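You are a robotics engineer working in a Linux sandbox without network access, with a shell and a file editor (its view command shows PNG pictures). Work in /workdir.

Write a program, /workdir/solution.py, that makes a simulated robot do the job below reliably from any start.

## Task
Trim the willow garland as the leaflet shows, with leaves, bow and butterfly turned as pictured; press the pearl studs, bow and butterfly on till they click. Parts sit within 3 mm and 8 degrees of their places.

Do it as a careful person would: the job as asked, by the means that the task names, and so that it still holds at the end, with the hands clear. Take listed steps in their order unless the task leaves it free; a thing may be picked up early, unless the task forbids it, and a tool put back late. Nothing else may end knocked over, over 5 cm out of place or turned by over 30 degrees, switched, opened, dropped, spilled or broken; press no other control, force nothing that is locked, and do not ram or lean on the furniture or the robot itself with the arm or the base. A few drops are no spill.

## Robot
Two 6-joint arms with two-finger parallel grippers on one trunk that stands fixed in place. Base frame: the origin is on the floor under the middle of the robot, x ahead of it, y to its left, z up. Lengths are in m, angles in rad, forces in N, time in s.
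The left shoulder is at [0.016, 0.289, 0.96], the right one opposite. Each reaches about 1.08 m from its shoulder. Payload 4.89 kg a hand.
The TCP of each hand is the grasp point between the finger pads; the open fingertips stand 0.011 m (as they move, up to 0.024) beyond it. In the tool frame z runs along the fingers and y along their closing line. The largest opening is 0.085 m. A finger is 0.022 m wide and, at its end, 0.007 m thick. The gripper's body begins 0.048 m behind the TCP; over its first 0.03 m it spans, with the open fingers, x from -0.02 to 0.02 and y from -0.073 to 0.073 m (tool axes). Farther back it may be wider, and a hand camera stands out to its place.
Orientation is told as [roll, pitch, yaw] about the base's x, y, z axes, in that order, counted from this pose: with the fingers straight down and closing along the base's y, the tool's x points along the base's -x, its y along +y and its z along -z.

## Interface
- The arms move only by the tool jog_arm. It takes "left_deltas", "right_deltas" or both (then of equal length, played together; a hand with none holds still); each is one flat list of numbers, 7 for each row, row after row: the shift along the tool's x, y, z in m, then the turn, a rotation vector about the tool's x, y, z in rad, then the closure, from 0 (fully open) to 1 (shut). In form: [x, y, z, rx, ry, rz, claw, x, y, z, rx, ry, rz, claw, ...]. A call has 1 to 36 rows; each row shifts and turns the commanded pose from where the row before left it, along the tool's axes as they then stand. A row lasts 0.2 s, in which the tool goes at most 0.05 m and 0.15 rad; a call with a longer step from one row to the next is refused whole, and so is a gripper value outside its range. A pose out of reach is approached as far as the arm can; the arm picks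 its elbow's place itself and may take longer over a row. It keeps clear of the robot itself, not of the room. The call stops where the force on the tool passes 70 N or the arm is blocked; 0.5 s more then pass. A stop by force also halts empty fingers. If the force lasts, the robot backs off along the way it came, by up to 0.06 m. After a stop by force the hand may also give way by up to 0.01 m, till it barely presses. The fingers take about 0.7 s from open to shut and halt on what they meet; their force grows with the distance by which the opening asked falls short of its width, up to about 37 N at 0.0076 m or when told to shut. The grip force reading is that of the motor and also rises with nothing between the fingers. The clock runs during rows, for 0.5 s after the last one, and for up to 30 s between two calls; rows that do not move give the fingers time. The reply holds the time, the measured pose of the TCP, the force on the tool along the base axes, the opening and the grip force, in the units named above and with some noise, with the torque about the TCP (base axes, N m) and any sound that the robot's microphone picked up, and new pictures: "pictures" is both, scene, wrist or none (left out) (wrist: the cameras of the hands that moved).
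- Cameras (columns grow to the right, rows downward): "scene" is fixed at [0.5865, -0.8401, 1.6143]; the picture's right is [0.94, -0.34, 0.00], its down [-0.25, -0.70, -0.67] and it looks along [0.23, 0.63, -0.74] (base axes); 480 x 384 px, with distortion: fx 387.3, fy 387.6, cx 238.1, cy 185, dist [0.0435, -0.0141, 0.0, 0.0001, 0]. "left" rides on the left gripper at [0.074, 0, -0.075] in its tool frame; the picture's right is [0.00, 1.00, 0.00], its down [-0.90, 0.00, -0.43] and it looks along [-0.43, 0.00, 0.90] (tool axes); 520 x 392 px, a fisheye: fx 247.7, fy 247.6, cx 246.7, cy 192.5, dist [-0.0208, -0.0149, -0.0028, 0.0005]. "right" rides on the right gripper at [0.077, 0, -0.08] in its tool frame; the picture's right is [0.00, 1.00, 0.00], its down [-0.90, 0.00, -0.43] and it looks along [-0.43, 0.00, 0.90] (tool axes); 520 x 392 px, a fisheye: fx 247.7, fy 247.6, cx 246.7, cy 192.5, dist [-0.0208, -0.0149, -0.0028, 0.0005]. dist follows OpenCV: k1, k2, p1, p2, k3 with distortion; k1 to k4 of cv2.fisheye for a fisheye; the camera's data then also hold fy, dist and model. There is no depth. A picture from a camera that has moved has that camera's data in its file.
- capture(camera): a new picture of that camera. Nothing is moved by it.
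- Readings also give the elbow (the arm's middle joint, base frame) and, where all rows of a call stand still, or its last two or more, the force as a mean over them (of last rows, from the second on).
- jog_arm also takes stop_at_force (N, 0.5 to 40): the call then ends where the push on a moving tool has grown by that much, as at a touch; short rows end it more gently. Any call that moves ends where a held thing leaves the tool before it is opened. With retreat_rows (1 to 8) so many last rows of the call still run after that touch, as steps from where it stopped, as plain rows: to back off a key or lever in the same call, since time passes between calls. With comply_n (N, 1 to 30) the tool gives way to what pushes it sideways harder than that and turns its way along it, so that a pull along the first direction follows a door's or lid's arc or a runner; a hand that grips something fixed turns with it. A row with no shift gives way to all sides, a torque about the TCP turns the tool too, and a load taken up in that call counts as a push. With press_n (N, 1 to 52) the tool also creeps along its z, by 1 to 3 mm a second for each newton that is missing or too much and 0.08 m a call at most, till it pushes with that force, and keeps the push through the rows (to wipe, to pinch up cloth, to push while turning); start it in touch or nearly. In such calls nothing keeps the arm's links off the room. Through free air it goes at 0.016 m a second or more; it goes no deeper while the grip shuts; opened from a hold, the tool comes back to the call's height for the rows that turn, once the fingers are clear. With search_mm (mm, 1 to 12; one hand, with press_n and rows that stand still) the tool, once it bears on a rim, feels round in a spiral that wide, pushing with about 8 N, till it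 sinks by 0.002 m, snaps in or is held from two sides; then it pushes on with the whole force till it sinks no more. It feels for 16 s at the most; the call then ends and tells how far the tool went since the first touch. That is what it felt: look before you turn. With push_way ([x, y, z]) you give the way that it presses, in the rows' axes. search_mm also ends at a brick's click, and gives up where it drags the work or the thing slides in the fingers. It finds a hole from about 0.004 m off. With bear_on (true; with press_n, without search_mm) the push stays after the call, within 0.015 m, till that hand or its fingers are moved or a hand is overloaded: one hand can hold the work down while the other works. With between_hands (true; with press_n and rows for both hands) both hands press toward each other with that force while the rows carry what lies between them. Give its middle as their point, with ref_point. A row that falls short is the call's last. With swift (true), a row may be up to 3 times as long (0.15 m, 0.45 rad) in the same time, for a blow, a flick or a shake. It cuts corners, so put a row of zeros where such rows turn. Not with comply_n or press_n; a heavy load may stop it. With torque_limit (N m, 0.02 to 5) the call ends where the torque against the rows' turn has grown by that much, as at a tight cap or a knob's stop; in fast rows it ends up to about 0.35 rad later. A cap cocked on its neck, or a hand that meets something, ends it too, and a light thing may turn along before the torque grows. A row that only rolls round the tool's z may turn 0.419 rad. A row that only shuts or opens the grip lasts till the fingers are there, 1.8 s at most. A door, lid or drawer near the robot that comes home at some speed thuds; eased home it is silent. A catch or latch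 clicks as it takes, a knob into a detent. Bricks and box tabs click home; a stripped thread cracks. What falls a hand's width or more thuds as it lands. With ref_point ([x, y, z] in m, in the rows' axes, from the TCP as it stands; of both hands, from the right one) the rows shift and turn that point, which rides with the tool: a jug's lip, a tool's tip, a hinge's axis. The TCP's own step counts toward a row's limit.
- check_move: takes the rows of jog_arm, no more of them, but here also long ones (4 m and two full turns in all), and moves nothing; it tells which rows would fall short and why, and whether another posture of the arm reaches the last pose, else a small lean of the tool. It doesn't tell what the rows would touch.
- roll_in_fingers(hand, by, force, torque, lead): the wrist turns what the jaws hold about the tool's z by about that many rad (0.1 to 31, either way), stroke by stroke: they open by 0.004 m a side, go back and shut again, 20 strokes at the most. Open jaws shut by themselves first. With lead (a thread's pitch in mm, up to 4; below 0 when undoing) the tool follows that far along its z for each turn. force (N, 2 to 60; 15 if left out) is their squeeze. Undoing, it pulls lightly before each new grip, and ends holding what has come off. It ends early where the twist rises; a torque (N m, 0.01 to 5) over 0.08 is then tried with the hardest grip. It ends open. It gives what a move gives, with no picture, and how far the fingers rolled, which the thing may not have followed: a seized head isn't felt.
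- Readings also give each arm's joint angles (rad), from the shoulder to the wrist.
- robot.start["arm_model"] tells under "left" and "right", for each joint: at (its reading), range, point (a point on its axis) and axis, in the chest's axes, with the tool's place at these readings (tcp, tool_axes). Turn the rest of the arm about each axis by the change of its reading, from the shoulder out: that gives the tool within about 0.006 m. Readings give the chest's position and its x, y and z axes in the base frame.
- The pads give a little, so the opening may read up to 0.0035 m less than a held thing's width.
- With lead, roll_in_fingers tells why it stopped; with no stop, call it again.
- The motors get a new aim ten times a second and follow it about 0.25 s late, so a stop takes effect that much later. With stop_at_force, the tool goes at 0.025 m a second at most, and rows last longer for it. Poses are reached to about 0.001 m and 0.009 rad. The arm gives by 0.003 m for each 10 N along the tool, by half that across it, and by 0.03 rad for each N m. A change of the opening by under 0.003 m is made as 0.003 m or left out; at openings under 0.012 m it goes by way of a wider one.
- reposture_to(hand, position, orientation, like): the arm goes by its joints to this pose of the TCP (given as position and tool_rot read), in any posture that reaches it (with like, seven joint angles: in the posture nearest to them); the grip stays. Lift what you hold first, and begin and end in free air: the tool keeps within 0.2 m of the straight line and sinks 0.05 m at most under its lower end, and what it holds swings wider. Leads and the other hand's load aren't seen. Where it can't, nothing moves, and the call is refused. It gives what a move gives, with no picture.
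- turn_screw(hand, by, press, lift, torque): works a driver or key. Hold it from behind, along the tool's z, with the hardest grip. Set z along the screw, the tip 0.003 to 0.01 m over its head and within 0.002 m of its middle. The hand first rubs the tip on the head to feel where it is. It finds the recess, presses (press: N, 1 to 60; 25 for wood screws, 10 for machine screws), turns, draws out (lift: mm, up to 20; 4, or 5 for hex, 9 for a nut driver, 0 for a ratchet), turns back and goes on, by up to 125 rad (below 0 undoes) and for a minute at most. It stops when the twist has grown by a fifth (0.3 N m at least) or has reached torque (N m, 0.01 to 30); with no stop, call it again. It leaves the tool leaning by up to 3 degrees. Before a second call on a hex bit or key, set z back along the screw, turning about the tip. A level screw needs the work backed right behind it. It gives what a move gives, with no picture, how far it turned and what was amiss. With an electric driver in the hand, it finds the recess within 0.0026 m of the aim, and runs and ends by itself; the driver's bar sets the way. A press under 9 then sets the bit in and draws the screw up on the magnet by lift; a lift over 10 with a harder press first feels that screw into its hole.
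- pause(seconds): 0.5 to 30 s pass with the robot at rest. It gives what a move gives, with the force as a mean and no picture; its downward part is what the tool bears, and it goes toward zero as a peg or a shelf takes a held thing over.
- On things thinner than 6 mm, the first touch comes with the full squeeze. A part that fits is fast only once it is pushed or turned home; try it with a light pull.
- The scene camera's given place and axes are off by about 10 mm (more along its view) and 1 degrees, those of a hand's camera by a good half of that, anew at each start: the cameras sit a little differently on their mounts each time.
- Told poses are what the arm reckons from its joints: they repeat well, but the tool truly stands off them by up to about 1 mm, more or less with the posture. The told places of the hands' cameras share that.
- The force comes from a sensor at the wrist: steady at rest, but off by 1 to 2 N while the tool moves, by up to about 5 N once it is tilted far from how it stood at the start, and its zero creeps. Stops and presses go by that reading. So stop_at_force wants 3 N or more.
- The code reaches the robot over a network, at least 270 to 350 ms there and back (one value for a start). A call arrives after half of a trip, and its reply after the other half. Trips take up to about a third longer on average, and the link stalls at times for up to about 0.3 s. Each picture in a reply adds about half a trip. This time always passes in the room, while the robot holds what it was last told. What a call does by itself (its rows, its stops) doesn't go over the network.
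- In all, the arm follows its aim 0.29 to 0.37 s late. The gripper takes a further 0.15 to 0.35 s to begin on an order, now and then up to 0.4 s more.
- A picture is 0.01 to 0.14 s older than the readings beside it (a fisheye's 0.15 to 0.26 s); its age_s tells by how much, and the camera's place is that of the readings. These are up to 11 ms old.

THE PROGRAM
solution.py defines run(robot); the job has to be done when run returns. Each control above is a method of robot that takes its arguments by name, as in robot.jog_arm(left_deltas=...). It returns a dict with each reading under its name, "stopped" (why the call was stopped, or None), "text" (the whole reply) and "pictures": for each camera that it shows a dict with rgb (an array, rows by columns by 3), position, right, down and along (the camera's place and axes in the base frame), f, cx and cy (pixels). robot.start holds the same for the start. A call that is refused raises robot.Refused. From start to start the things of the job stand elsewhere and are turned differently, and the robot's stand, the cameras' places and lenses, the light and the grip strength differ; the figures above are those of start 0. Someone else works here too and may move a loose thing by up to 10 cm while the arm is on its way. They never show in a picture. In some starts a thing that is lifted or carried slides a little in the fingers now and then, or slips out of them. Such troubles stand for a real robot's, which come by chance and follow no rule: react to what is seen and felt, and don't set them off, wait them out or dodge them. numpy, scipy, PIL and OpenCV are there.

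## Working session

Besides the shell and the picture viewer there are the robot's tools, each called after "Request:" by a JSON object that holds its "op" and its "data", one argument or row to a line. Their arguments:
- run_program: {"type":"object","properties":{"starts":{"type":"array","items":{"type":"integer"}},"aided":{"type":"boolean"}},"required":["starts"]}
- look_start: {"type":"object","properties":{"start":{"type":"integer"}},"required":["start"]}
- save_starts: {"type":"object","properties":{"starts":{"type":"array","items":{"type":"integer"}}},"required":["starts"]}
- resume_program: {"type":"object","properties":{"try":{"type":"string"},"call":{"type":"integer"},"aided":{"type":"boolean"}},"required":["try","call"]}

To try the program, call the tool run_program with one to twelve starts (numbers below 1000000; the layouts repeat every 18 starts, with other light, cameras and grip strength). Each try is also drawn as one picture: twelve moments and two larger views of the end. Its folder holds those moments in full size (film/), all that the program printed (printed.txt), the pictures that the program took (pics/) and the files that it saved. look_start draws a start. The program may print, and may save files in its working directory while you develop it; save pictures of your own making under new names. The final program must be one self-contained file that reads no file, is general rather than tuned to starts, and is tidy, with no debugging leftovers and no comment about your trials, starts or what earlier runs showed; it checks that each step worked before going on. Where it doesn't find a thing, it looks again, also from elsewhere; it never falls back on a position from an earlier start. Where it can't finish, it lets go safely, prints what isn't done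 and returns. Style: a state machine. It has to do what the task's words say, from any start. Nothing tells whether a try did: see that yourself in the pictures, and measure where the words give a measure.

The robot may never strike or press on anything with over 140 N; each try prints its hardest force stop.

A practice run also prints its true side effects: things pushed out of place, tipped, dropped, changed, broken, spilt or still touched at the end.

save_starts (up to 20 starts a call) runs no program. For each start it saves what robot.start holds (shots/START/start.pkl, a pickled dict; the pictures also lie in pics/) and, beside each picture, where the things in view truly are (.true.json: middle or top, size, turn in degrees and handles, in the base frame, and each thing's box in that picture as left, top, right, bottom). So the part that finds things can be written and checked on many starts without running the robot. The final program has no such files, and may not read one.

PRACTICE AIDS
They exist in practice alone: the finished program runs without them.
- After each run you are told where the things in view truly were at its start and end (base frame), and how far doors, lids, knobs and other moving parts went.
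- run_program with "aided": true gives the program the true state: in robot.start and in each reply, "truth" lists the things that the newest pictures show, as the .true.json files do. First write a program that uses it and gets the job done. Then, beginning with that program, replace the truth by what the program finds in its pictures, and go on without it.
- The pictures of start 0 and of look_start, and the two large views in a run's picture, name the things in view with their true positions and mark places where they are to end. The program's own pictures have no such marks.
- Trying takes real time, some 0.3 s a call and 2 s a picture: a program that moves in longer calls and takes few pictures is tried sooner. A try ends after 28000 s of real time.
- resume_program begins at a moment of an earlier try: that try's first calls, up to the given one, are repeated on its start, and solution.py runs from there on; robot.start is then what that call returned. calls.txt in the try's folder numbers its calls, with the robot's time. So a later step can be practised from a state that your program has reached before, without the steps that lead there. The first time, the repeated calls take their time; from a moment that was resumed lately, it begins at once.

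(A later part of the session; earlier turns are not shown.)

Request:
{"op": "run_program", "data": {
  "starts": [2014,2015,2016,2017,2018,2019,2020,2021,2022,2023,2024,2025]
}}

```text
start 2014: the program ran to its end; ended at 950 s after 333 calls; force stops 0; side effects: none; picture: runs/027_start2014/film.png
truly, at the start (base frame, m): willow ring middle [0.794, -0.024, 0.772], turned -79.0 degrees; leaf pair middle [0.639, 0.145, 0.745], turned -8.0 degrees; leaf pair middle [0.591, 0.243, 0.745], turned 64.0 degrees; leaf pair middle [0.694, -0.275, 0.745], turned -59.0 degrees; leaf pair middle [1.05, -0.397, 0.745], turned 174.0 degrees; lace frill middle [0.63, 0.356, 0.745], turned 118.0 degrees; lace frill middle [0.781, -0.348, 0.745], turned -102.0 degrees; pink wooden flower middle [0.76, 0.426, 0.745], turned 18.0 degrees; pink wooden flower middle [0.884, -0.386, 0.745], turned 42.0 degrees; yellow wooden flower middle [0.799, -0.217, 0.745], turned -33.0 degrees; yellow wooden flower middle [0.703, 0.206, 0.745], turned 24.0 degrees; purple wooden flower middle [0.952, -0.183, 0.745], turned -146.0 degrees; purple wooden flower middle [0.872, 0.369, 0.745], turned 122.0 degrees; pearl stud middle [0.862, 0.282, 0.749], turned 90.0 degrees; pearl stud middle [0.93, -0.316, 0.749], turned -75.0 degrees; pearl stud middle [0.936, -0.419, 0.749], turned 11.0 degrees
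truly, at the end (base frame, m): willow ring middle [0.795, -0.023, 0.772], turned -79.0 degrees; leaf pair middle [0.854, 0.064, 0.779], turned 56.0 degrees; leaf pair middle [0.708, 0.036, 0.779], turned -34.0 degrees; leaf pair middle [0.737, -0.109, 0.779], turned 56.0 degrees; lace frill middle [0.775, 0.08, 0.779], turned 101.0 degrees; lace frill middle [0.815, -0.126, 0.779], turned -79.0 degrees; pink wooden flower middle [0.708, 0.036, 0.79], turned -34.0 degrees; pink wooden flower middle [0.737, -0.11, 0.79], turned 57.0 degrees; yellow wooden flower middle [0.815, -0.126, 0.79], turned -79.0 degrees; yellow wooden flower middle [0.775, 0.081, 0.79], turned 41.0 degrees; purple wooden flower middle [0.854, 0.065, 0.79], turned 116.0 degrees; pearl stud middle [0.775, 0.08, 0.804], turned 72.0 degrees; pearl stud middle [0.815, -0.126, 0.804], turned 32.0 degrees; pearl stud middle [0.854, 0.064, 0.804], turned 125.0 degrees; pearl stud middle [0.708, 0.036, 0.804], turned -114.0 degrees; pearl stud middle [0.736, -0.11, 0.804], turned -60.0 degrees
Setback: the fingers did not come down round the leaf pair
The garland is trimmed.

start 2015: the program ran to its end; ended at 907 s after 317 calls; force stops 0; side effects: none; picture: runs/027_start2015/film.png
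truly, at the start (base frame, m): willow ring middle [0.816, -0.035, 0.772], turned -81.0 degrees; leaf pair middle [0.908, 0.207, 0.745], turned -13.0 degrees; leaf pair middle [0.55, 0.303, 0.745], turned 105.0 degrees; leaf pair middle [0.693, -0.267, 0.745], turned -110.0 degrees; leaf pair middle [0.995, -0.262, 0.745], turned 33.0 degrees; lace frill middle [0.671, 0.331, 0.745], turned -79.0 degrees; lace frill middle [1.052, -0.414, 0.745], turned -170.0 degrees; pink wooden flower middle [0.68, 0.161, 0.745], turned -60.0 degrees; pink wooden flower middle [0.786, -0.321, 0.745], turned -25.0 degrees; yellow wooden flower middle [0.822, -0.223, 0.745], turned -37.0 degrees; yellow wooden flower middle [0.59, 0.149, 0.745], turned -135.0 degrees; purple wooden flower middle [0.943, -0.394, 0.745], turned -135.0 degrees; purple wooden flower middle [0.823, 0.352, 0.745], turned 63.0 degrees; pearl stud middle [0.594, 0.074, 0.749], turned -82.0 degrees; pearl stud middle [0.743, -0.384, 0.749], turned 32.0 degrees; pearl stud middle [0.98, -0.197, 0.749], turned 159.0 degrees
truly, at the end (base frame, m): willow ring middle [0.81, -0.032, 0.772], turned -81.0 degrees; leaf pair middle [0.872, 0.053, 0.779], turned 54.0 degrees; leaf pair middle [0.725, 0.029, 0.779], turned 146.0 degrees; leaf pair middle [0.749, -0.117, 0.779], turned -126.0 degrees; leaf pair middle [0.895, -0.093, 0.779], turned -39.0 degrees; lace frill middle [0.793, 0.071, 0.779], turned -99.0 degrees; lace frill middle [0.827, -0.135, 0.779], turned -148.0 degrees; pink wooden flower middle [0.725, 0.029, 0.79], turned -91.0 degrees; pink wooden flower middle [0.749, -0.117, 0.79], turned -6.0 degrees; yellow wooden flower middle [0.827, -0.135, 0.79], turned -83.0 degrees; yellow wooden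 flower middle [0.794, 0.071, 0.79], turned -139.0 degrees; purple wooden flower middle [0.895, -0.094, 0.79], turned -99.0 degrees; purple wooden flower middle [0.872, 0.053, 0.79], turned 54.0 degrees; pearl stud middle [0.725, 0.03, 0.804], turned -88.0 degrees; pearl stud middle [0.749, -0.117, 0.804], turned 56.0 degrees; pearl stud middle [0.895, -0.093, 0.804], turned 166.0 degrees
The garland is trimmed.

start 2016: the program ran to its end; ended at 906 s after 339 calls; force stops 0; side effects: none; picture: runs/027_start2016/film.png
truly, at the start (base frame, m): willow ring middle [0.794, -0.095, 0.772], turned -77.0 degrees; leaf pair middle [0.618, 0.02, 0.745], turned 44.0 degrees; leaf pair middle [0.585, 0.12, 0.745], turned 104.0 degrees; leaf pair middle [0.712, -0.31, 0.745], turned -56.0 degrees; leaf pair middle [0.738, -0.478, 0.745], turned -58.0 degrees; lace frill middle [0.666, 0.257, 0.745], turned -70.0 degrees; lace frill middle [0.955, -0.534, 0.745], turned 158.0 degrees; pink wooden flower middle [0.694, 0.079, 0.745], turned -66.0 degrees; pink wooden flower middle [0.957, -0.293, 0.745], turned 172.0 degrees; yellow wooden flower middle [0.772, -0.139, 0.745], turned -70.0 degrees; yellow wooden flower middle [0.817, 0.12, 0.745], turned 4.0 degrees; purple wooden flower middle [0.847, -0.43, 0.745], turned -43.0 degrees; purple wooden flower middle [0.829, 0.296, 0.745], turned -104.0 degrees; pearl stud middle [0.858, 0.164, 0.749], turned 45.0 degrees; pearl stud middle [1.008, -0.257, 0.749], turned 34.0 degrees; pearl stud middle [0.785, -0.564, 0.749], turned -147.0 degrees
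truly, at the end (base frame, m): willow ring middle [0.794, -0.096, 0.772], turned -77.0 degrees; leaf pair middle [0.849, -0.007, 0.779], turned 58.0 degrees; leaf pair middle [0.705, -0.04, 0.779], turned 148.0 degrees; leaf pair middle [0.882, -0.151, 0.779], turned -32.0 degrees; leaf pair middle [0.738, -0.185, 0.779], turned 58.0 degrees; lace frill middle [0.77, 0.006, 0.779], turned -97.0 degrees; lace frill middle [0.817, -0.198, 0.779], turned -177.0 degrees; pink wooden flower middle [0.704, -0.04, 0.79], turned -92.0 degrees; pink wooden flower middle [0.738, -0.184, 0.79], turned 178.0 degrees; yellow wooden flower middle [0.817, -0.198, 0.79], turned -76.0 degrees; yellow wooden flower middle [0.77, 0.007, 0.79], turned -17.0 degrees; purple wooden flower middle [0.883, -0.152, 0.79], turned -32.0 degrees; purple wooden flower middle [0.849, -0.007, 0.79], turned -122.0 degrees; pearl stud middle [0.77, 0.007, 0.804], turned 39.0 degrees; pearl stud middle [0.883, -0.152, 0.804], turned 32.0 degrees; pearl stud middle [0.817, -0.198, 0.804], turned -10.0 degrees
Setback: the pearl stud has shifted off the pads
Setback: the lying pearl stud had to be set straight
The garland is trimmed.

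start 2017: the program ran to its end; ended at 881 s after 320 calls; force stops 0; side effects: none; picture: runs/027_start2017/film.png
truly, at the start (base frame, m): willow ring middle [0.808, -0.019, 0.772], turned -84.0 degrees; leaf pair middle [0.626, 0.134, 0.745], turned -72.0 degrees; leaf pair middle [0.603, 0.279, 0.745], turned -83.0 degrees; leaf pair middle [0.691, -0.24, 0.745], turned -66.0 degrees; leaf pair middle [0.718, -0.365, 0.745], turned -73.0 degrees; lace frill middle [0.685, 0.368, 0.745], turned 32.0 degrees; lace frill middle [0.764, -0.491, 0.745], turned -82.0 degrees; pink wooden flower middle [0.702, 0.158, 0.745], turned -62.0 degrees; pink wooden flower middle [0.79, -0.318, 0.745], turned 11.0 degrees; yellow wooden flower middle [0.779, -0.179, 0.745], turned -48.0 degrees; yellow wooden flower middle [0.759, 0.286, 0.745], turned -175.0 degrees; purple wooden flower middle [0.938, -0.231, 0.745], turned -25.0 degrees; purple wooden flower middle [0.665, 0.221, 0.745], turned -17.0 degrees; pearl stud middle [0.812, 0.357, 0.749], turned 13.0 degrees; pearl stud middle [0.919, -0.338, 0.749], turned 164.0 degrees; pearl stud middle [0.846, -0.28, 0.749], turned 140.0 degrees
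truly, at the end (base frame, m): willow ring middle [0.806, -0.017, 0.772], turned -84.0 degrees; leaf pair middle [0.872, 0.063, 0.779], turned 50.0 degrees; leaf pair middle [0.725, 0.049, 0.779], turned -39.0 degrees; leaf pair middle [0.74, -0.098, 0.779], turned 52.0 degrees; leaf pair middle [0.886, -0.084, 0.779], turned -41.0 degrees; lace frill middle [0.796, 0.087, 0.779], turned 16.0 degrees; lace frill middle [0.816, -0.121, 0.779], turned -44.0 degrees; pink wooden flower middle [0.725, 0.05, 0.79], turned -100.0 degrees; pink wooden flower middle [0.74, -0.098, 0.79], turned -9.0 degrees; yellow wooden flower middle [0.816, -0.122, 0.79], turned -85.0 degrees; yellow wooden flower middle [0.796, 0.087, 0.79], turned 155.0 degrees; purple wooden flower middle [0.887, -0.084, 0.79], turned 21.0 degrees; purple wooden flower middle [0.873, 0.064, 0.79], turned -9.0 degrees; pearl stud middle [0.725, 0.049, 0.804], turned -16.0 degrees; pearl stud middle [0.816, -0.122, 0.804], turned 179.0 degrees; pearl stud middle [0.739, -0.098, 0.804], turned 151.0 degrees
The garland is trimmed.

start 2018: the program ran to its end; ended at 892 s after 329 calls; force stops 0; side effects: none; picture: runs/027_start2018/film.png
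truly, at the start (base frame, m): willow ring middle [0.83, -0.059, 0.772], turned -79.0 degrees; leaf pair middle [0.654, 0.11, 0.745], turned -73.0 degrees; leaf pair middle [0.641, 0.261, 0.745], turned 109.0 degrees; leaf pair middle [0.69, -0.214, 0.745], turned 129.0 degrees; leaf pair middle [1.05, -0.465, 0.745], turned 9.0 degrees; lace frill middle [0.894, 0.241, 0.745], turned -140.0 degrees; lace frill middle [0.815, -0.505, 0.745], turned 48.0 degrees; pink wooden flower middle [0.73, 0.115, 0.745], turned -66.0 degrees; pink wooden flower middle [0.979, -0.339, 0.745], turned 10.0 degrees; yellow wooden flower middle [0.848, -0.383, 0.745], turned -4.0 degrees; yellow wooden flower middle [0.816, 0.155, 0.745], turned 13.0 degrees; purple wooden flower middle [0.825, -0.238, 0.745], turned -61.0 degrees; purple wooden flower middle [0.753, 0.369, 0.745], turned 126.0 degrees; pearl stud middle [0.827, 0.278, 0.749], turned -137.0 degrees; pearl stud middle [0.902, -0.437, 0.749], turned 18.0 degrees; pearl stud middle [0.592, 0.182, 0.749], turned 70.0 degrees
truly, at the end (base frame, m): willow ring middle [0.829, -0.057, 0.772], turned -78.0 degrees; leaf pair middle [0.742, 0.0, 0.779], turned -31.0 degrees; leaf pair middle [0.888, 0.031, 0.779], turned -125.0 degrees; leaf pair middle [0.772, -0.145, 0.779], turned -124.0 degrees; leaf pair middle [0.917, -0.115, 0.779], turned -37.0 degrees; lace frill middle [0.808, 0.045, 0.779], turned -157.0 degrees; lace frill middle [0.85, -0.16, 0.779], turned 80.0 degrees; pink wooden flower middle [0.742, 0.0, 0.79], turned -91.0 degrees; pink wooden flower middle [0.772, -0.145, 0.79], turned -1.0 degrees; yellow wooden flower middle [0.85, -0.16, 0.79], turned -21.0 degrees; yellow wooden flower middle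 [0.808, 0.045, 0.79], turned -17.0 degrees; purple wooden flower middle [0.917, -0.115, 0.79], turned -97.0 degrees; purple wooden flower middle [0.887, 0.03, 0.79], turned 115.0 degrees; pearl stud middle [0.887, 0.03, 0.804], turned -149.0 degrees; pearl stud middle [0.85, -0.16, 0.804], turned 39.0 degrees; pearl stud middle [0.917, -0.115, 0.804], turned -140.0 degrees
The garland is trimmed.

start 2019: the program ran to its end; ended at 891 s after 320 calls; force stops 0; side effects: none; picture: runs/027_start2019/film.png
truly, at the start (base frame, m): willow ring middle [0.805, -0.037, 0.772], turned -76.0 degrees; leaf pair middle [0.716, 0.201, 0.745], turned -63.0 degrees; leaf pair middle [0.561, 0.232, 0.745], turned 100.0 degrees; leaf pair middle [0.695, -0.247, 0.745], turned -84.0 degrees; leaf pair middle [0.718, -0.365, 0.745], turned -73.0 degrees; lace frill middle [0.672, 0.337, 0.745], turned 146.0 degrees; lace frill middle [0.827, -0.41, 0.745], turned 132.0 degrees; pink wooden flower middle [0.694, 0.15, 0.745], turned -66.0 degrees; pink wooden flower middle [0.783, -0.306, 0.745], turned 12.0 degrees; yellow wooden flower middle [1.023, -0.3, 0.745], turned -46.0 degrees; yellow wooden flower middle [0.887, 0.313, 0.745], turned -67.0 degrees; purple wooden flower middle [0.954, -0.23, 0.745], turned -5.0 degrees; purple wooden flower middle [0.777, 0.272, 0.745], turned 37.0 degrees; pearl stud middle [0.926, 0.402, 0.749], turned -146.0 degrees; pearl stud middle [0.984, -0.447, 0.749], turned 40.0 degrees; pearl stud middle [0.878, -0.48, 0.749], turned -127.0 degrees
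truly, at the end (base frame, m): willow ring middle [0.804, -0.036, 0.772], turned -75.0 degrees; leaf pair middle [0.857, 0.055, 0.779], turned 60.0 degrees; leaf pair middle [0.714, 0.018, 0.779], turned 150.0 degrees; leaf pair middle [0.894, -0.088, 0.779], turned -30.0 degrees; leaf pair middle [0.751, -0.126, 0.779], turned 60.0 degrees; lace frill middle [0.778, 0.066, 0.779], turned 125.0 degrees; lace frill middle [0.83, -0.137, 0.779], turned 145.0 degrees; pink wooden flower middle [0.714, 0.018, 0.79], turned -90.0 degrees; pink wooden flower middle [0.751, -0.126, 0.79], turned -1.0 degrees; yellow wooden flower middle [0.831, -0.137, 0.79], turned -16.0 degrees; yellow wooden flower middle [0.778, 0.066, 0.79], turned -75.0 degrees; purple wooden flower middle [0.894, -0.089, 0.79], turned 32.0 degrees; purple wooden flower middle [0.857, 0.055, 0.79], turned 60.0 degrees; pearl stud middle [0.778, 0.066, 0.804], turned -172.0 degrees; pearl stud middle [0.895, -0.089, 0.804], turned 61.0 degrees; pearl stud middle [0.831, -0.137, 0.804], turned -102.0 degrees
The garland is trimmed.

start 2020: the program ran to its end; ended at 839 s after 307 calls; force stops 0; side effects: none; picture: runs/027_start2020/film.png
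truly, at the start (base frame, m): willow ring middle [0.794, -0.095, 0.772], turned -79.0 degrees; leaf pair middle [0.614, 0.071, 0.745], turned -81.0 degrees; leaf pair middle [0.583, 0.181, 0.745], turned -156.0 degrees; leaf pair middle [0.728, -0.339, 0.745], turned -66.0 degrees; leaf pair middle [0.737, -0.563, 0.745], turned 136.0 degrees; lace frill middle [0.701, 0.258, 0.745], turned -64.0 degrees; lace frill middle [0.79, -0.452, 0.745], turned -82.0 degrees; pink wooden flower middle [0.694, 0.079, 0.745], turned -66.0 degrees; pink wooden flower middle [0.931, -0.301, 0.745], turned 118.0 degrees; yellow wooden flower middle [0.792, -0.278, 0.745], turned -64.0 degrees; yellow wooden flower middle [0.905, 0.335, 0.745], turned -117.0 degrees; purple wooden flower middle [1.045, -0.405, 0.745], turned -63.0 degrees; purple wooden flower middle [0.726, 0.14, 0.745], turned -51.0 degrees; pearl stud middle [0.824, 0.263, 0.749], turned 120.0 degrees; pearl stud middle [0.955, -0.437, 0.749], turned 100.0 degrees; pearl stud middle [1.014, -0.309, 0.749], turned -161.0 degrees
truly, at the end (base frame, m): willow ring middle [0.793, -0.096, 0.772], turned -79.0 degrees; leaf pair middle [0.851, -0.009, 0.779], turned -124.0 degrees; leaf pair middle [0.706, -0.038, 0.779], turned 146.0 degrees; leaf pair middle [0.88, -0.154, 0.779], turned -34.0 degrees; leaf pair middle [0.735, -0.183, 0.779], turned -124.0 degrees; lace frill middle [0.772, 0.008, 0.779], turned -78.0 degrees; lace frill middle [0.814, -0.198, 0.779], turned -59.0 degrees; pink wooden flower middle [0.706, -0.037, 0.79], turned -93.0 degrees; pink wooden flower middle [0.735, -0.183, 0.79], turned 117.0 degrees; yellow wooden flower middle [0.813, -0.199, 0.79], turned -138.0 degrees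; yellow wooden flower middle [0.773, 0.008, 0.79], turned -139.0 degrees; purple wooden flower middle [0.881, -0.154, 0.79], turned -33.0 degrees; purple wooden flower middle [0.851, -0.008, 0.79], turned -64.0 degrees; pearl stud middle [0.852, -0.008, 0.804], turned 90.0 degrees; pearl stud middle [0.814, -0.199, 0.804], turned 121.0 degrees; pearl stud middle [0.881, -0.154, 0.804], turned -162.0 degrees
The garland is trimmed.

start 2021: the program ran to its end; ended at 884 s after 324 calls; force stops 0; side effects: none; picture: runs/027_start2021/film.png
truly, at the start (base frame, m): willow ring middle [0.794, -0.113, 0.772], turned -88.0 degrees; leaf pair middle [0.62, 0.057, 0.745], turned -80.0 degrees; leaf pair middle [0.646, 0.281, 0.745], turned -60.0 degrees; leaf pair middle [0.906, -0.518, 0.745], turned 171.0 degrees; leaf pair middle [0.745, -0.482, 0.745], turned 2.0 degrees; lace frill middle [0.924, 0.227, 0.745], turned -146.0 degrees; lace frill middle [1.005, -0.477, 0.745], turned 154.0 degrees; pink wooden flower middle [0.694, 0.079, 0.745], turned -66.0 degrees; pink wooden flower middle [0.807, -0.556, 0.745], turned 153.0 degrees; yellow wooden flower middle [0.66, -0.305, 0.745], turned 112.0 degrees; yellow wooden flower middle [0.795, 0.065, 0.745], turned -25.0 degrees; purple wooden flower middle [0.844, -0.374, 0.745], turned 138.0 degrees; purple wooden flower middle [0.621, 0.199, 0.745], turned 48.0 degrees; pearl stud middle [0.569, 0.278, 0.749], turned -77.0 degrees; pearl stud middle [0.998, -0.276, 0.749], turned -151.0 degrees; pearl stud middle [0.918, -0.326, 0.749], turned 59.0 degrees
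truly, at the end (base frame, m): willow ring middle [0.798, -0.111, 0.772], turned -90.0 degrees; leaf pair middle [0.724, -0.037, 0.779], turned -47.0 degrees; leaf pair middle [0.871, -0.036, 0.779], turned 47.0 degrees; leaf pair middle [0.873, -0.184, 0.779], turned 136.0 degrees; leaf pair middle [0.724, -0.185, 0.779], turned 44.0 degrees; lace frill middle [0.797, -0.006, 0.779], turned -169.0 degrees; lace frill middle [0.799, -0.216, 0.779], turned 170.0 degrees; pink wooden flower middle [0.724, -0.037, 0.79], turned -105.0 degrees; pink wooden flower middle [0.724, -0.185, 0.79], turned 166.0 degrees; yellow wooden flower middle [0.799, -0.216, 0.79], turned 151.0 degrees; yellow wooden flower middle [0.797, -0.006, 0.79], turned 31.0 degrees; purple wooden flower middle [0.873, -0.184, 0.79], turned 138.0 degrees; purple wooden flower middle [0.871, -0.036, 0.79], turned -13.0 degrees; pearl stud middle [0.797, -0.006, 0.804], turned -92.0 degrees; pearl stud middle [0.873, -0.184, 0.804], turned -147.0 degrees; pearl stud middle [0.798, -0.216, 0.804], turned 62.0 degrees
The garland is trimmed.

start 2022: the program ran to its end; ended at 855 s after 318 calls; force stops 0; side effects: none; picture: runs/027_start2022/film.png
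truly, at the start (base frame, m): willow ring middle [0.804, -0.02, 0.772], turned -90.0 degrees; leaf pair middle [0.868, 0.247, 0.745], turned 47.0 degrees; leaf pair middle [0.598, 0.226, 0.745], turned -84.0 degrees; leaf pair middle [0.689, -0.294, 0.745], turned 108.0 degrees; leaf pair middle [0.741, -0.368, 0.745], turned 54.0 degrees; lace frill middle [0.671, 0.331, 0.745], turned -79.0 degrees; lace frill middle [1.028, -0.393, 0.745], turned -137.0 degrees; pink wooden flower middle [0.816, 0.373, 0.745], turned 92.0 degrees; pink wooden flower middle [0.859, -0.309, 0.745], turned -36.0 degrees; yellow wooden flower middle [0.76, -0.217, 0.745], turned -55.0 degrees; yellow wooden flower middle [0.796, 0.146, 0.745], turned -17.0 degrees; purple wooden flower middle [0.96, -0.282, 0.745], turned -20.0 degrees; purple wooden flower middle [0.673, 0.171, 0.745], turned 167.0 degrees; pearl stud middle [0.594, 0.379, 0.749], turned -151.0 degrees; pearl stud middle [0.761, -0.475, 0.749], turned 69.0 degrees; pearl stud middle [0.956, -0.151, 0.749], turned -112.0 degrees
truly, at the end (base frame, m): willow ring middle [0.804, -0.021, 0.772], turned -89.0 degrees; leaf pair middle [0.878, 0.054, 0.779], turned 46.0 degrees; leaf pair middle [0.729, 0.052, 0.779], turned -44.0 degrees; leaf pair middle [0.731, -0.097, 0.779], turned -135.0 degrees; leaf pair middle [0.879, -0.094, 0.779], turned -44.0 degrees; lace frill middle [0.802, 0.084, 0.779], turned -89.0 degrees; lace frill middle [0.806, -0.126, 0.779], turned -129.0 degrees; pink wooden flower middle [0.729, 0.052, 0.79], turned 16.0 degrees; pink wooden flower middle [0.731, -0.097, 0.79], turned -74.0 degrees; yellow wooden flower middle [0.806, -0.126, 0.79], turned -89.0 degrees; yellow wooden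 flower middle [0.802, 0.084, 0.79], turned 31.0 degrees; purple wooden flower middle [0.88, -0.095, 0.79], turned 16.0 degrees; purple wooden flower middle [0.877, 0.054, 0.79], turned 166.0 degrees; pearl stud middle [0.803, 0.084, 0.804], turned 180.0 degrees; pearl stud middle [0.731, -0.096, 0.804], turned 105.0 degrees; pearl stud middle [0.88, -0.094, 0.804], turned -102.0 degrees
The garland is trimmed.

start 2023: the program ran to its end; ended at 847 s after 317 calls; force stops 0; side effects: none; picture: runs/027_start2023/film.png
truly, at the start (base frame, m): willow ring middle [0.794, -0.024, 0.772], turned -79.0 degrees; leaf pair middle [0.626, 0.136, 0.745], turned -68.0 degrees; leaf pair middle [0.596, 0.263, 0.745], turned -84.0 degrees; leaf pair middle [0.695, -0.247, 0.745], turned -84.0 degrees; leaf pair middle [0.905, -0.422, 0.745], turned -141.0 degrees; lace frill middle [0.743, 0.415, 0.745], turned 106.0 degrees; lace frill middle [0.771, -0.436, 0.745], turned -68.0 degrees; pink wooden flower middle [0.673, 0.187, 0.745], turned -79.0 degrees; pink wooden flower middle [0.829, -0.318, 0.745], turned 15.0 degrees; yellow wooden flower middle [0.969, -0.229, 0.745], turned -23.0 degrees; yellow wooden flower middle [0.875, 0.197, 0.745], turned -131.0 degrees; purple wooden flower middle [0.809, -0.169, 0.745], turned -43.0 degrees; purple wooden flower middle [0.925, 0.305, 0.745], turned 142.0 degrees; pearl stud middle [0.92, 0.228, 0.749], turned -131.0 degrees; pearl stud middle [1.002, -0.294, 0.749], turned -112.0 degrees; pearl stud middle [0.929, -0.279, 0.749], turned 143.0 degrees
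truly, at the end (base frame, m): willow ring middle [0.795, -0.021, 0.772], turned -79.0 degrees; leaf pair middle [0.853, 0.066, 0.779], turned 56.0 degrees; leaf pair middle [0.708, 0.038, 0.779], turned -34.0 degrees; leaf pair middle [0.736, -0.108, 0.779], turned -124.0 degrees; leaf pair middle [0.882, -0.08, 0.779], turned 145.0 degrees; lace frill middle [0.775, 0.082, 0.779], turned 81.0 degrees; lace frill middle [0.814, -0.124, 0.779], turned -39.0 degrees; pink wooden flower middle [0.708, 0.038, 0.79], turned -94.0 degrees; pink wooden flower middle [0.735, -0.108, 0.79], turned -4.0 degrees; yellow wooden flower middle [0.814, -0.124, 0.79], turned -19.0 degrees; yellow wooden flower middle [0.775, 0.082, 0.79], turned -139.0 degrees; purple wooden flower middle [0.881, -0.08, 0.79], turned -94.0 degrees; purple wooden flower middle [0.853, 0.065, 0.79], turned 116.0 degrees; pearl stud middle [0.854, 0.066, 0.804], turned -145.0 degrees; pearl stud middle [0.882, -0.08, 0.804], turned -106.0 degrees; pearl stud middle [0.814, -0.124, 0.804], turned 155.0 degrees
Setback: the fingers did not come down round the leaf pair
The garland is trimmed.

start 2024: the program ran to its end; ended at 837 s after 305 calls; force stops 0; side effects: none; picture: runs/027_start2024/film.png
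truly, at the start (base frame, m): willow ring middle [0.801, -0.024, 0.772], turned -81.0 degrees; leaf pair middle [0.63, 0.373, 0.745], turned 48.0 degrees; leaf pair middle [0.59, 0.274, 0.745], turned -80.0 degrees; leaf pair middle [0.695, -0.247, 0.745], turned -84.0 degrees; leaf pair middle [0.736, -0.379, 0.745], turned -85.0 degrees; lace frill middle [0.703, 0.321, 0.745], turned -68.0 degrees; lace frill middle [0.785, -0.497, 0.745], turned 50.0 degrees; pink wooden flower middle [0.667, 0.131, 0.745], turned -80.0 degrees; pink wooden flower middle [0.809, -0.338, 0.745], turned 46.0 degrees; yellow wooden flower middle [1.065, -0.369, 0.745], turned 122.0 degrees; yellow wooden flower middle [0.932, 0.306, 0.745], turned 88.0 degrees; purple wooden flower middle [0.921, -0.228, 0.745], turned 155.0 degrees; purple wooden flower middle [0.683, 0.234, 0.745], turned -32.0 degrees; pearl stud middle [0.898, 0.246, 0.749], turned -76.0 degrees; pearl stud middle [0.722, -0.456, 0.749], turned -10.0 degrees; pearl stud middle [0.88, -0.444, 0.749], turned -43.0 degrees
truly, at the end (base frame, m): willow ring middle [0.799, -0.025, 0.772], turned -80.0 degrees; leaf pair middle [0.86, 0.061, 0.779], turned 55.0 degrees; leaf pair middle [0.714, 0.036, 0.779], turned -36.0 degrees; leaf pair middle [0.739, -0.11, 0.779], turned 54.0 degrees; leaf pair middle [0.885, -0.085, 0.779], turned -35.0 degrees; lace frill middle [0.782, 0.079, 0.779], turned -80.0 degrees; lace frill middle [0.817, -0.128, 0.779], turned 80.0 degrees; pink wooden flower middle [0.714, 0.036, 0.79], turned -96.0 degrees; pink wooden flower middle [0.739, -0.11, 0.79], turned 55.0 degrees; yellow wooden flower middle [0.817, -0.128, 0.79], turned 160.0 degrees; yellow wooden flower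 middle [0.782, 0.079, 0.79], turned 40.0 degrees; purple wooden flower middle [0.885, -0.085, 0.79], turned -155.0 degrees; purple wooden flower middle [0.86, 0.061, 0.79], turned -6.0 degrees; pearl stud middle [0.86, 0.061, 0.804], turned -86.0 degrees; pearl stud middle [0.739, -0.11, 0.804], turned 15.0 degrees; pearl stud middle [0.817, -0.128, 0.804], turned -23.0 degrees
The garland is trimmed.

start 2025: the program ran to its end; ended at 909 s after 324 calls; force stops 0; side effects: none; picture: runs/027_start2025/film.png
truly, at the start (base frame, m): willow ring middle [0.794, -0.026, 0.772], turned -80.0 degrees; leaf pair middle [0.624, 0.136, 0.745], turned -72.0 degrees; leaf pair middle [0.619, 0.263, 0.745], turned -83.0 degrees; leaf pair middle [0.695, -0.247, 0.745], turned -84.0 degrees; leaf pair middle [0.728, -0.395, 0.745], turned -100.0 degrees; lace frill middle [0.654, 0.365, 0.745], turned 46.0 degrees; lace frill middle [0.824, -0.483, 0.745], turned 125.0 degrees; pink wooden flower middle [0.69, 0.194, 0.745], turned -136.0 degrees; pink wooden flower middle [1.02, -0.335, 0.745], turned 102.0 degrees; yellow wooden flower middle [0.851, -0.296, 0.745], turned -177.0 degrees; yellow wooden flower middle [0.9, 0.264, 0.745], turned -54.0 degrees; purple wooden flower middle [0.997, -0.223, 0.745], turned 63.0 degrees; purple wooden flower middle [0.927, 0.361, 0.745], turned -52.0 degrees; pearl stud middle [0.86, 0.301, 0.749], turned 30.0 degrees; pearl stud middle [0.906, -0.266, 0.749], turned 68.0 degrees; pearl stud middle [0.861, -0.416, 0.749], turned 157.0 degrees
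truly, at the end (base frame, m): willow ring middle [0.791, -0.027, 0.772], turned -80.0 degrees; leaf pair middle [0.705, 0.034, 0.779], turned -35.0 degrees; leaf pair middle [0.851, 0.059, 0.779], turned 55.0 degrees; leaf pair middle [0.73, -0.112, 0.779], turned 55.0 degrees; leaf pair middle [0.876, -0.087, 0.779], turned -36.0 degrees; lace frill middle [0.773, 0.076, 0.779], turned 19.0 degrees; lace frill middle [0.808, -0.13, 0.779], turned 159.0 degrees; pink wooden flower middle [0.705, 0.034, 0.79], turned -155.0 degrees; pink wooden flower middle [0.73, -0.112, 0.79], turned 115.0 degrees; yellow wooden flower middle [0.808, -0.13, 0.79], turned -140.0 degrees; yellow wooden flower middle [0.773, 0.076, 0.79], turned -81.0 degrees; purple wooden flower middle [0.876, -0.088, 0.79], turned 84.0 degrees; purple wooden flower middle [0.852, 0.059, 0.79], turned -65.0 degrees; pearl stud middle [0.851, 0.059, 0.804], turned 14.0 degrees; pearl stud middle [0.808, -0.13, 0.804], turned 79.0 degrees; pearl stud middle [0.73, -0.112, 0.804], turned -178.0 degrees
The garland is trimmed.
```

```bash
cd /workdir; python dev/fin2.py a $(ls -d runs/027_start* | head -6) > /tmp/a.txt & python dev/fin2.py b $(ls -d runs/027_start* | tail -6) > /tmp/b.txt; wait; cat /tmp/a.txt /tmp/b.txt; python -c "
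import cv2,numpy as np
a,b=cv2.imread('v/a.png'),cv2.imread('v/b.png'); t=[i[r*320:(r+1)*320,c*320:(c+1)*320] for i in (a,b) for r,c in ((0,0),(0,1),(0,2),(0,3),(1,0),(1,1))]
cv2.imwrite('v/c.png',np.vstack([np.hstack(t[k:k+4]) for k in (0,4,8)]))"; for d in runs/027_start*; do echo -n "$(grep -c -i 'snap' $d/calls.txt) "; done; head -3 runs/027_start2014/calls.txt | cut -c1-200
```

```text
027_start2014 True butterfly 0.67 0.3mm -1.4deg bow 0.89 0.2mm +0.1deg leaves +0.4 +0.6 +0.4 +0.1
027_start2015 True butterfly 0.70 0.3mm -0.0deg bow 0.91 0.3mm +0.1deg leaves -0.6 +1.9 +0.0 -2.8
027_start2016 True butterfly 0.61 0.1mm -0.0deg bow 0.92 0.4mm -0.3deg leaves +0.4 +0.2 -0.2 +0.3
027_start2017 True butterfly 0.60 0.1mm +0.5deg bow 0.88 0.2mm +0.0deg leaves -0.3 +0.6 +1.7 -1.0
027_start2018 True butterfly 0.69 0.1mm +0.2deg bow 0.90 0.3mm -0.1deg leaves -2.3 +2.7 -0.1 -2.8
027_start2019 True butterfly 0.63 0.3mm +0.8deg bow 0.90 0.2mm +0.1deg leaves -0.1 -0.1 +0.1 +0.2
027_start2020 True butterfly 0.63 0.3mm -1.3deg bow 0.90 0.5mm -1.0deg leaves -0.1 -0.0 -0.1 +0.7
027_start2021 True butterfly 0.57 0.2mm -1.1deg bow 0.89 0.2mm +0.2deg leaves +1.8 -2.2 -1.5 +0.0
027_start2022 True butterfly 0.57 0.3mm +2.0deg bow 0.89 0.8mm -1.1deg leaves -1.0 +0.3 -0.3 -0.3
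027_start2023 True butterfly 0.58 0.2mm +0.7deg bow 0.92 0.3mm +0.4deg leaves +0.5 -0.0 +0.2 -1.1
027_start2024 True butterfly 0.44 0.4mm +1.0deg bow 0.89 0.0mm -0.2deg leaves +0.1 -0.3 +0.0 +0.3
027_start2025 True butterfly 0.65 0.3mm +0.7deg bow 0.88 0.6mm +0.2deg leaves +0.1 +0.4 +0.8 -0.9
0 0 0 0 0 0 0 0 0 0 0 0 1 2.7 s jog_arm
2 6.0 s jog_arm
3 9.0 s jog_arm
```

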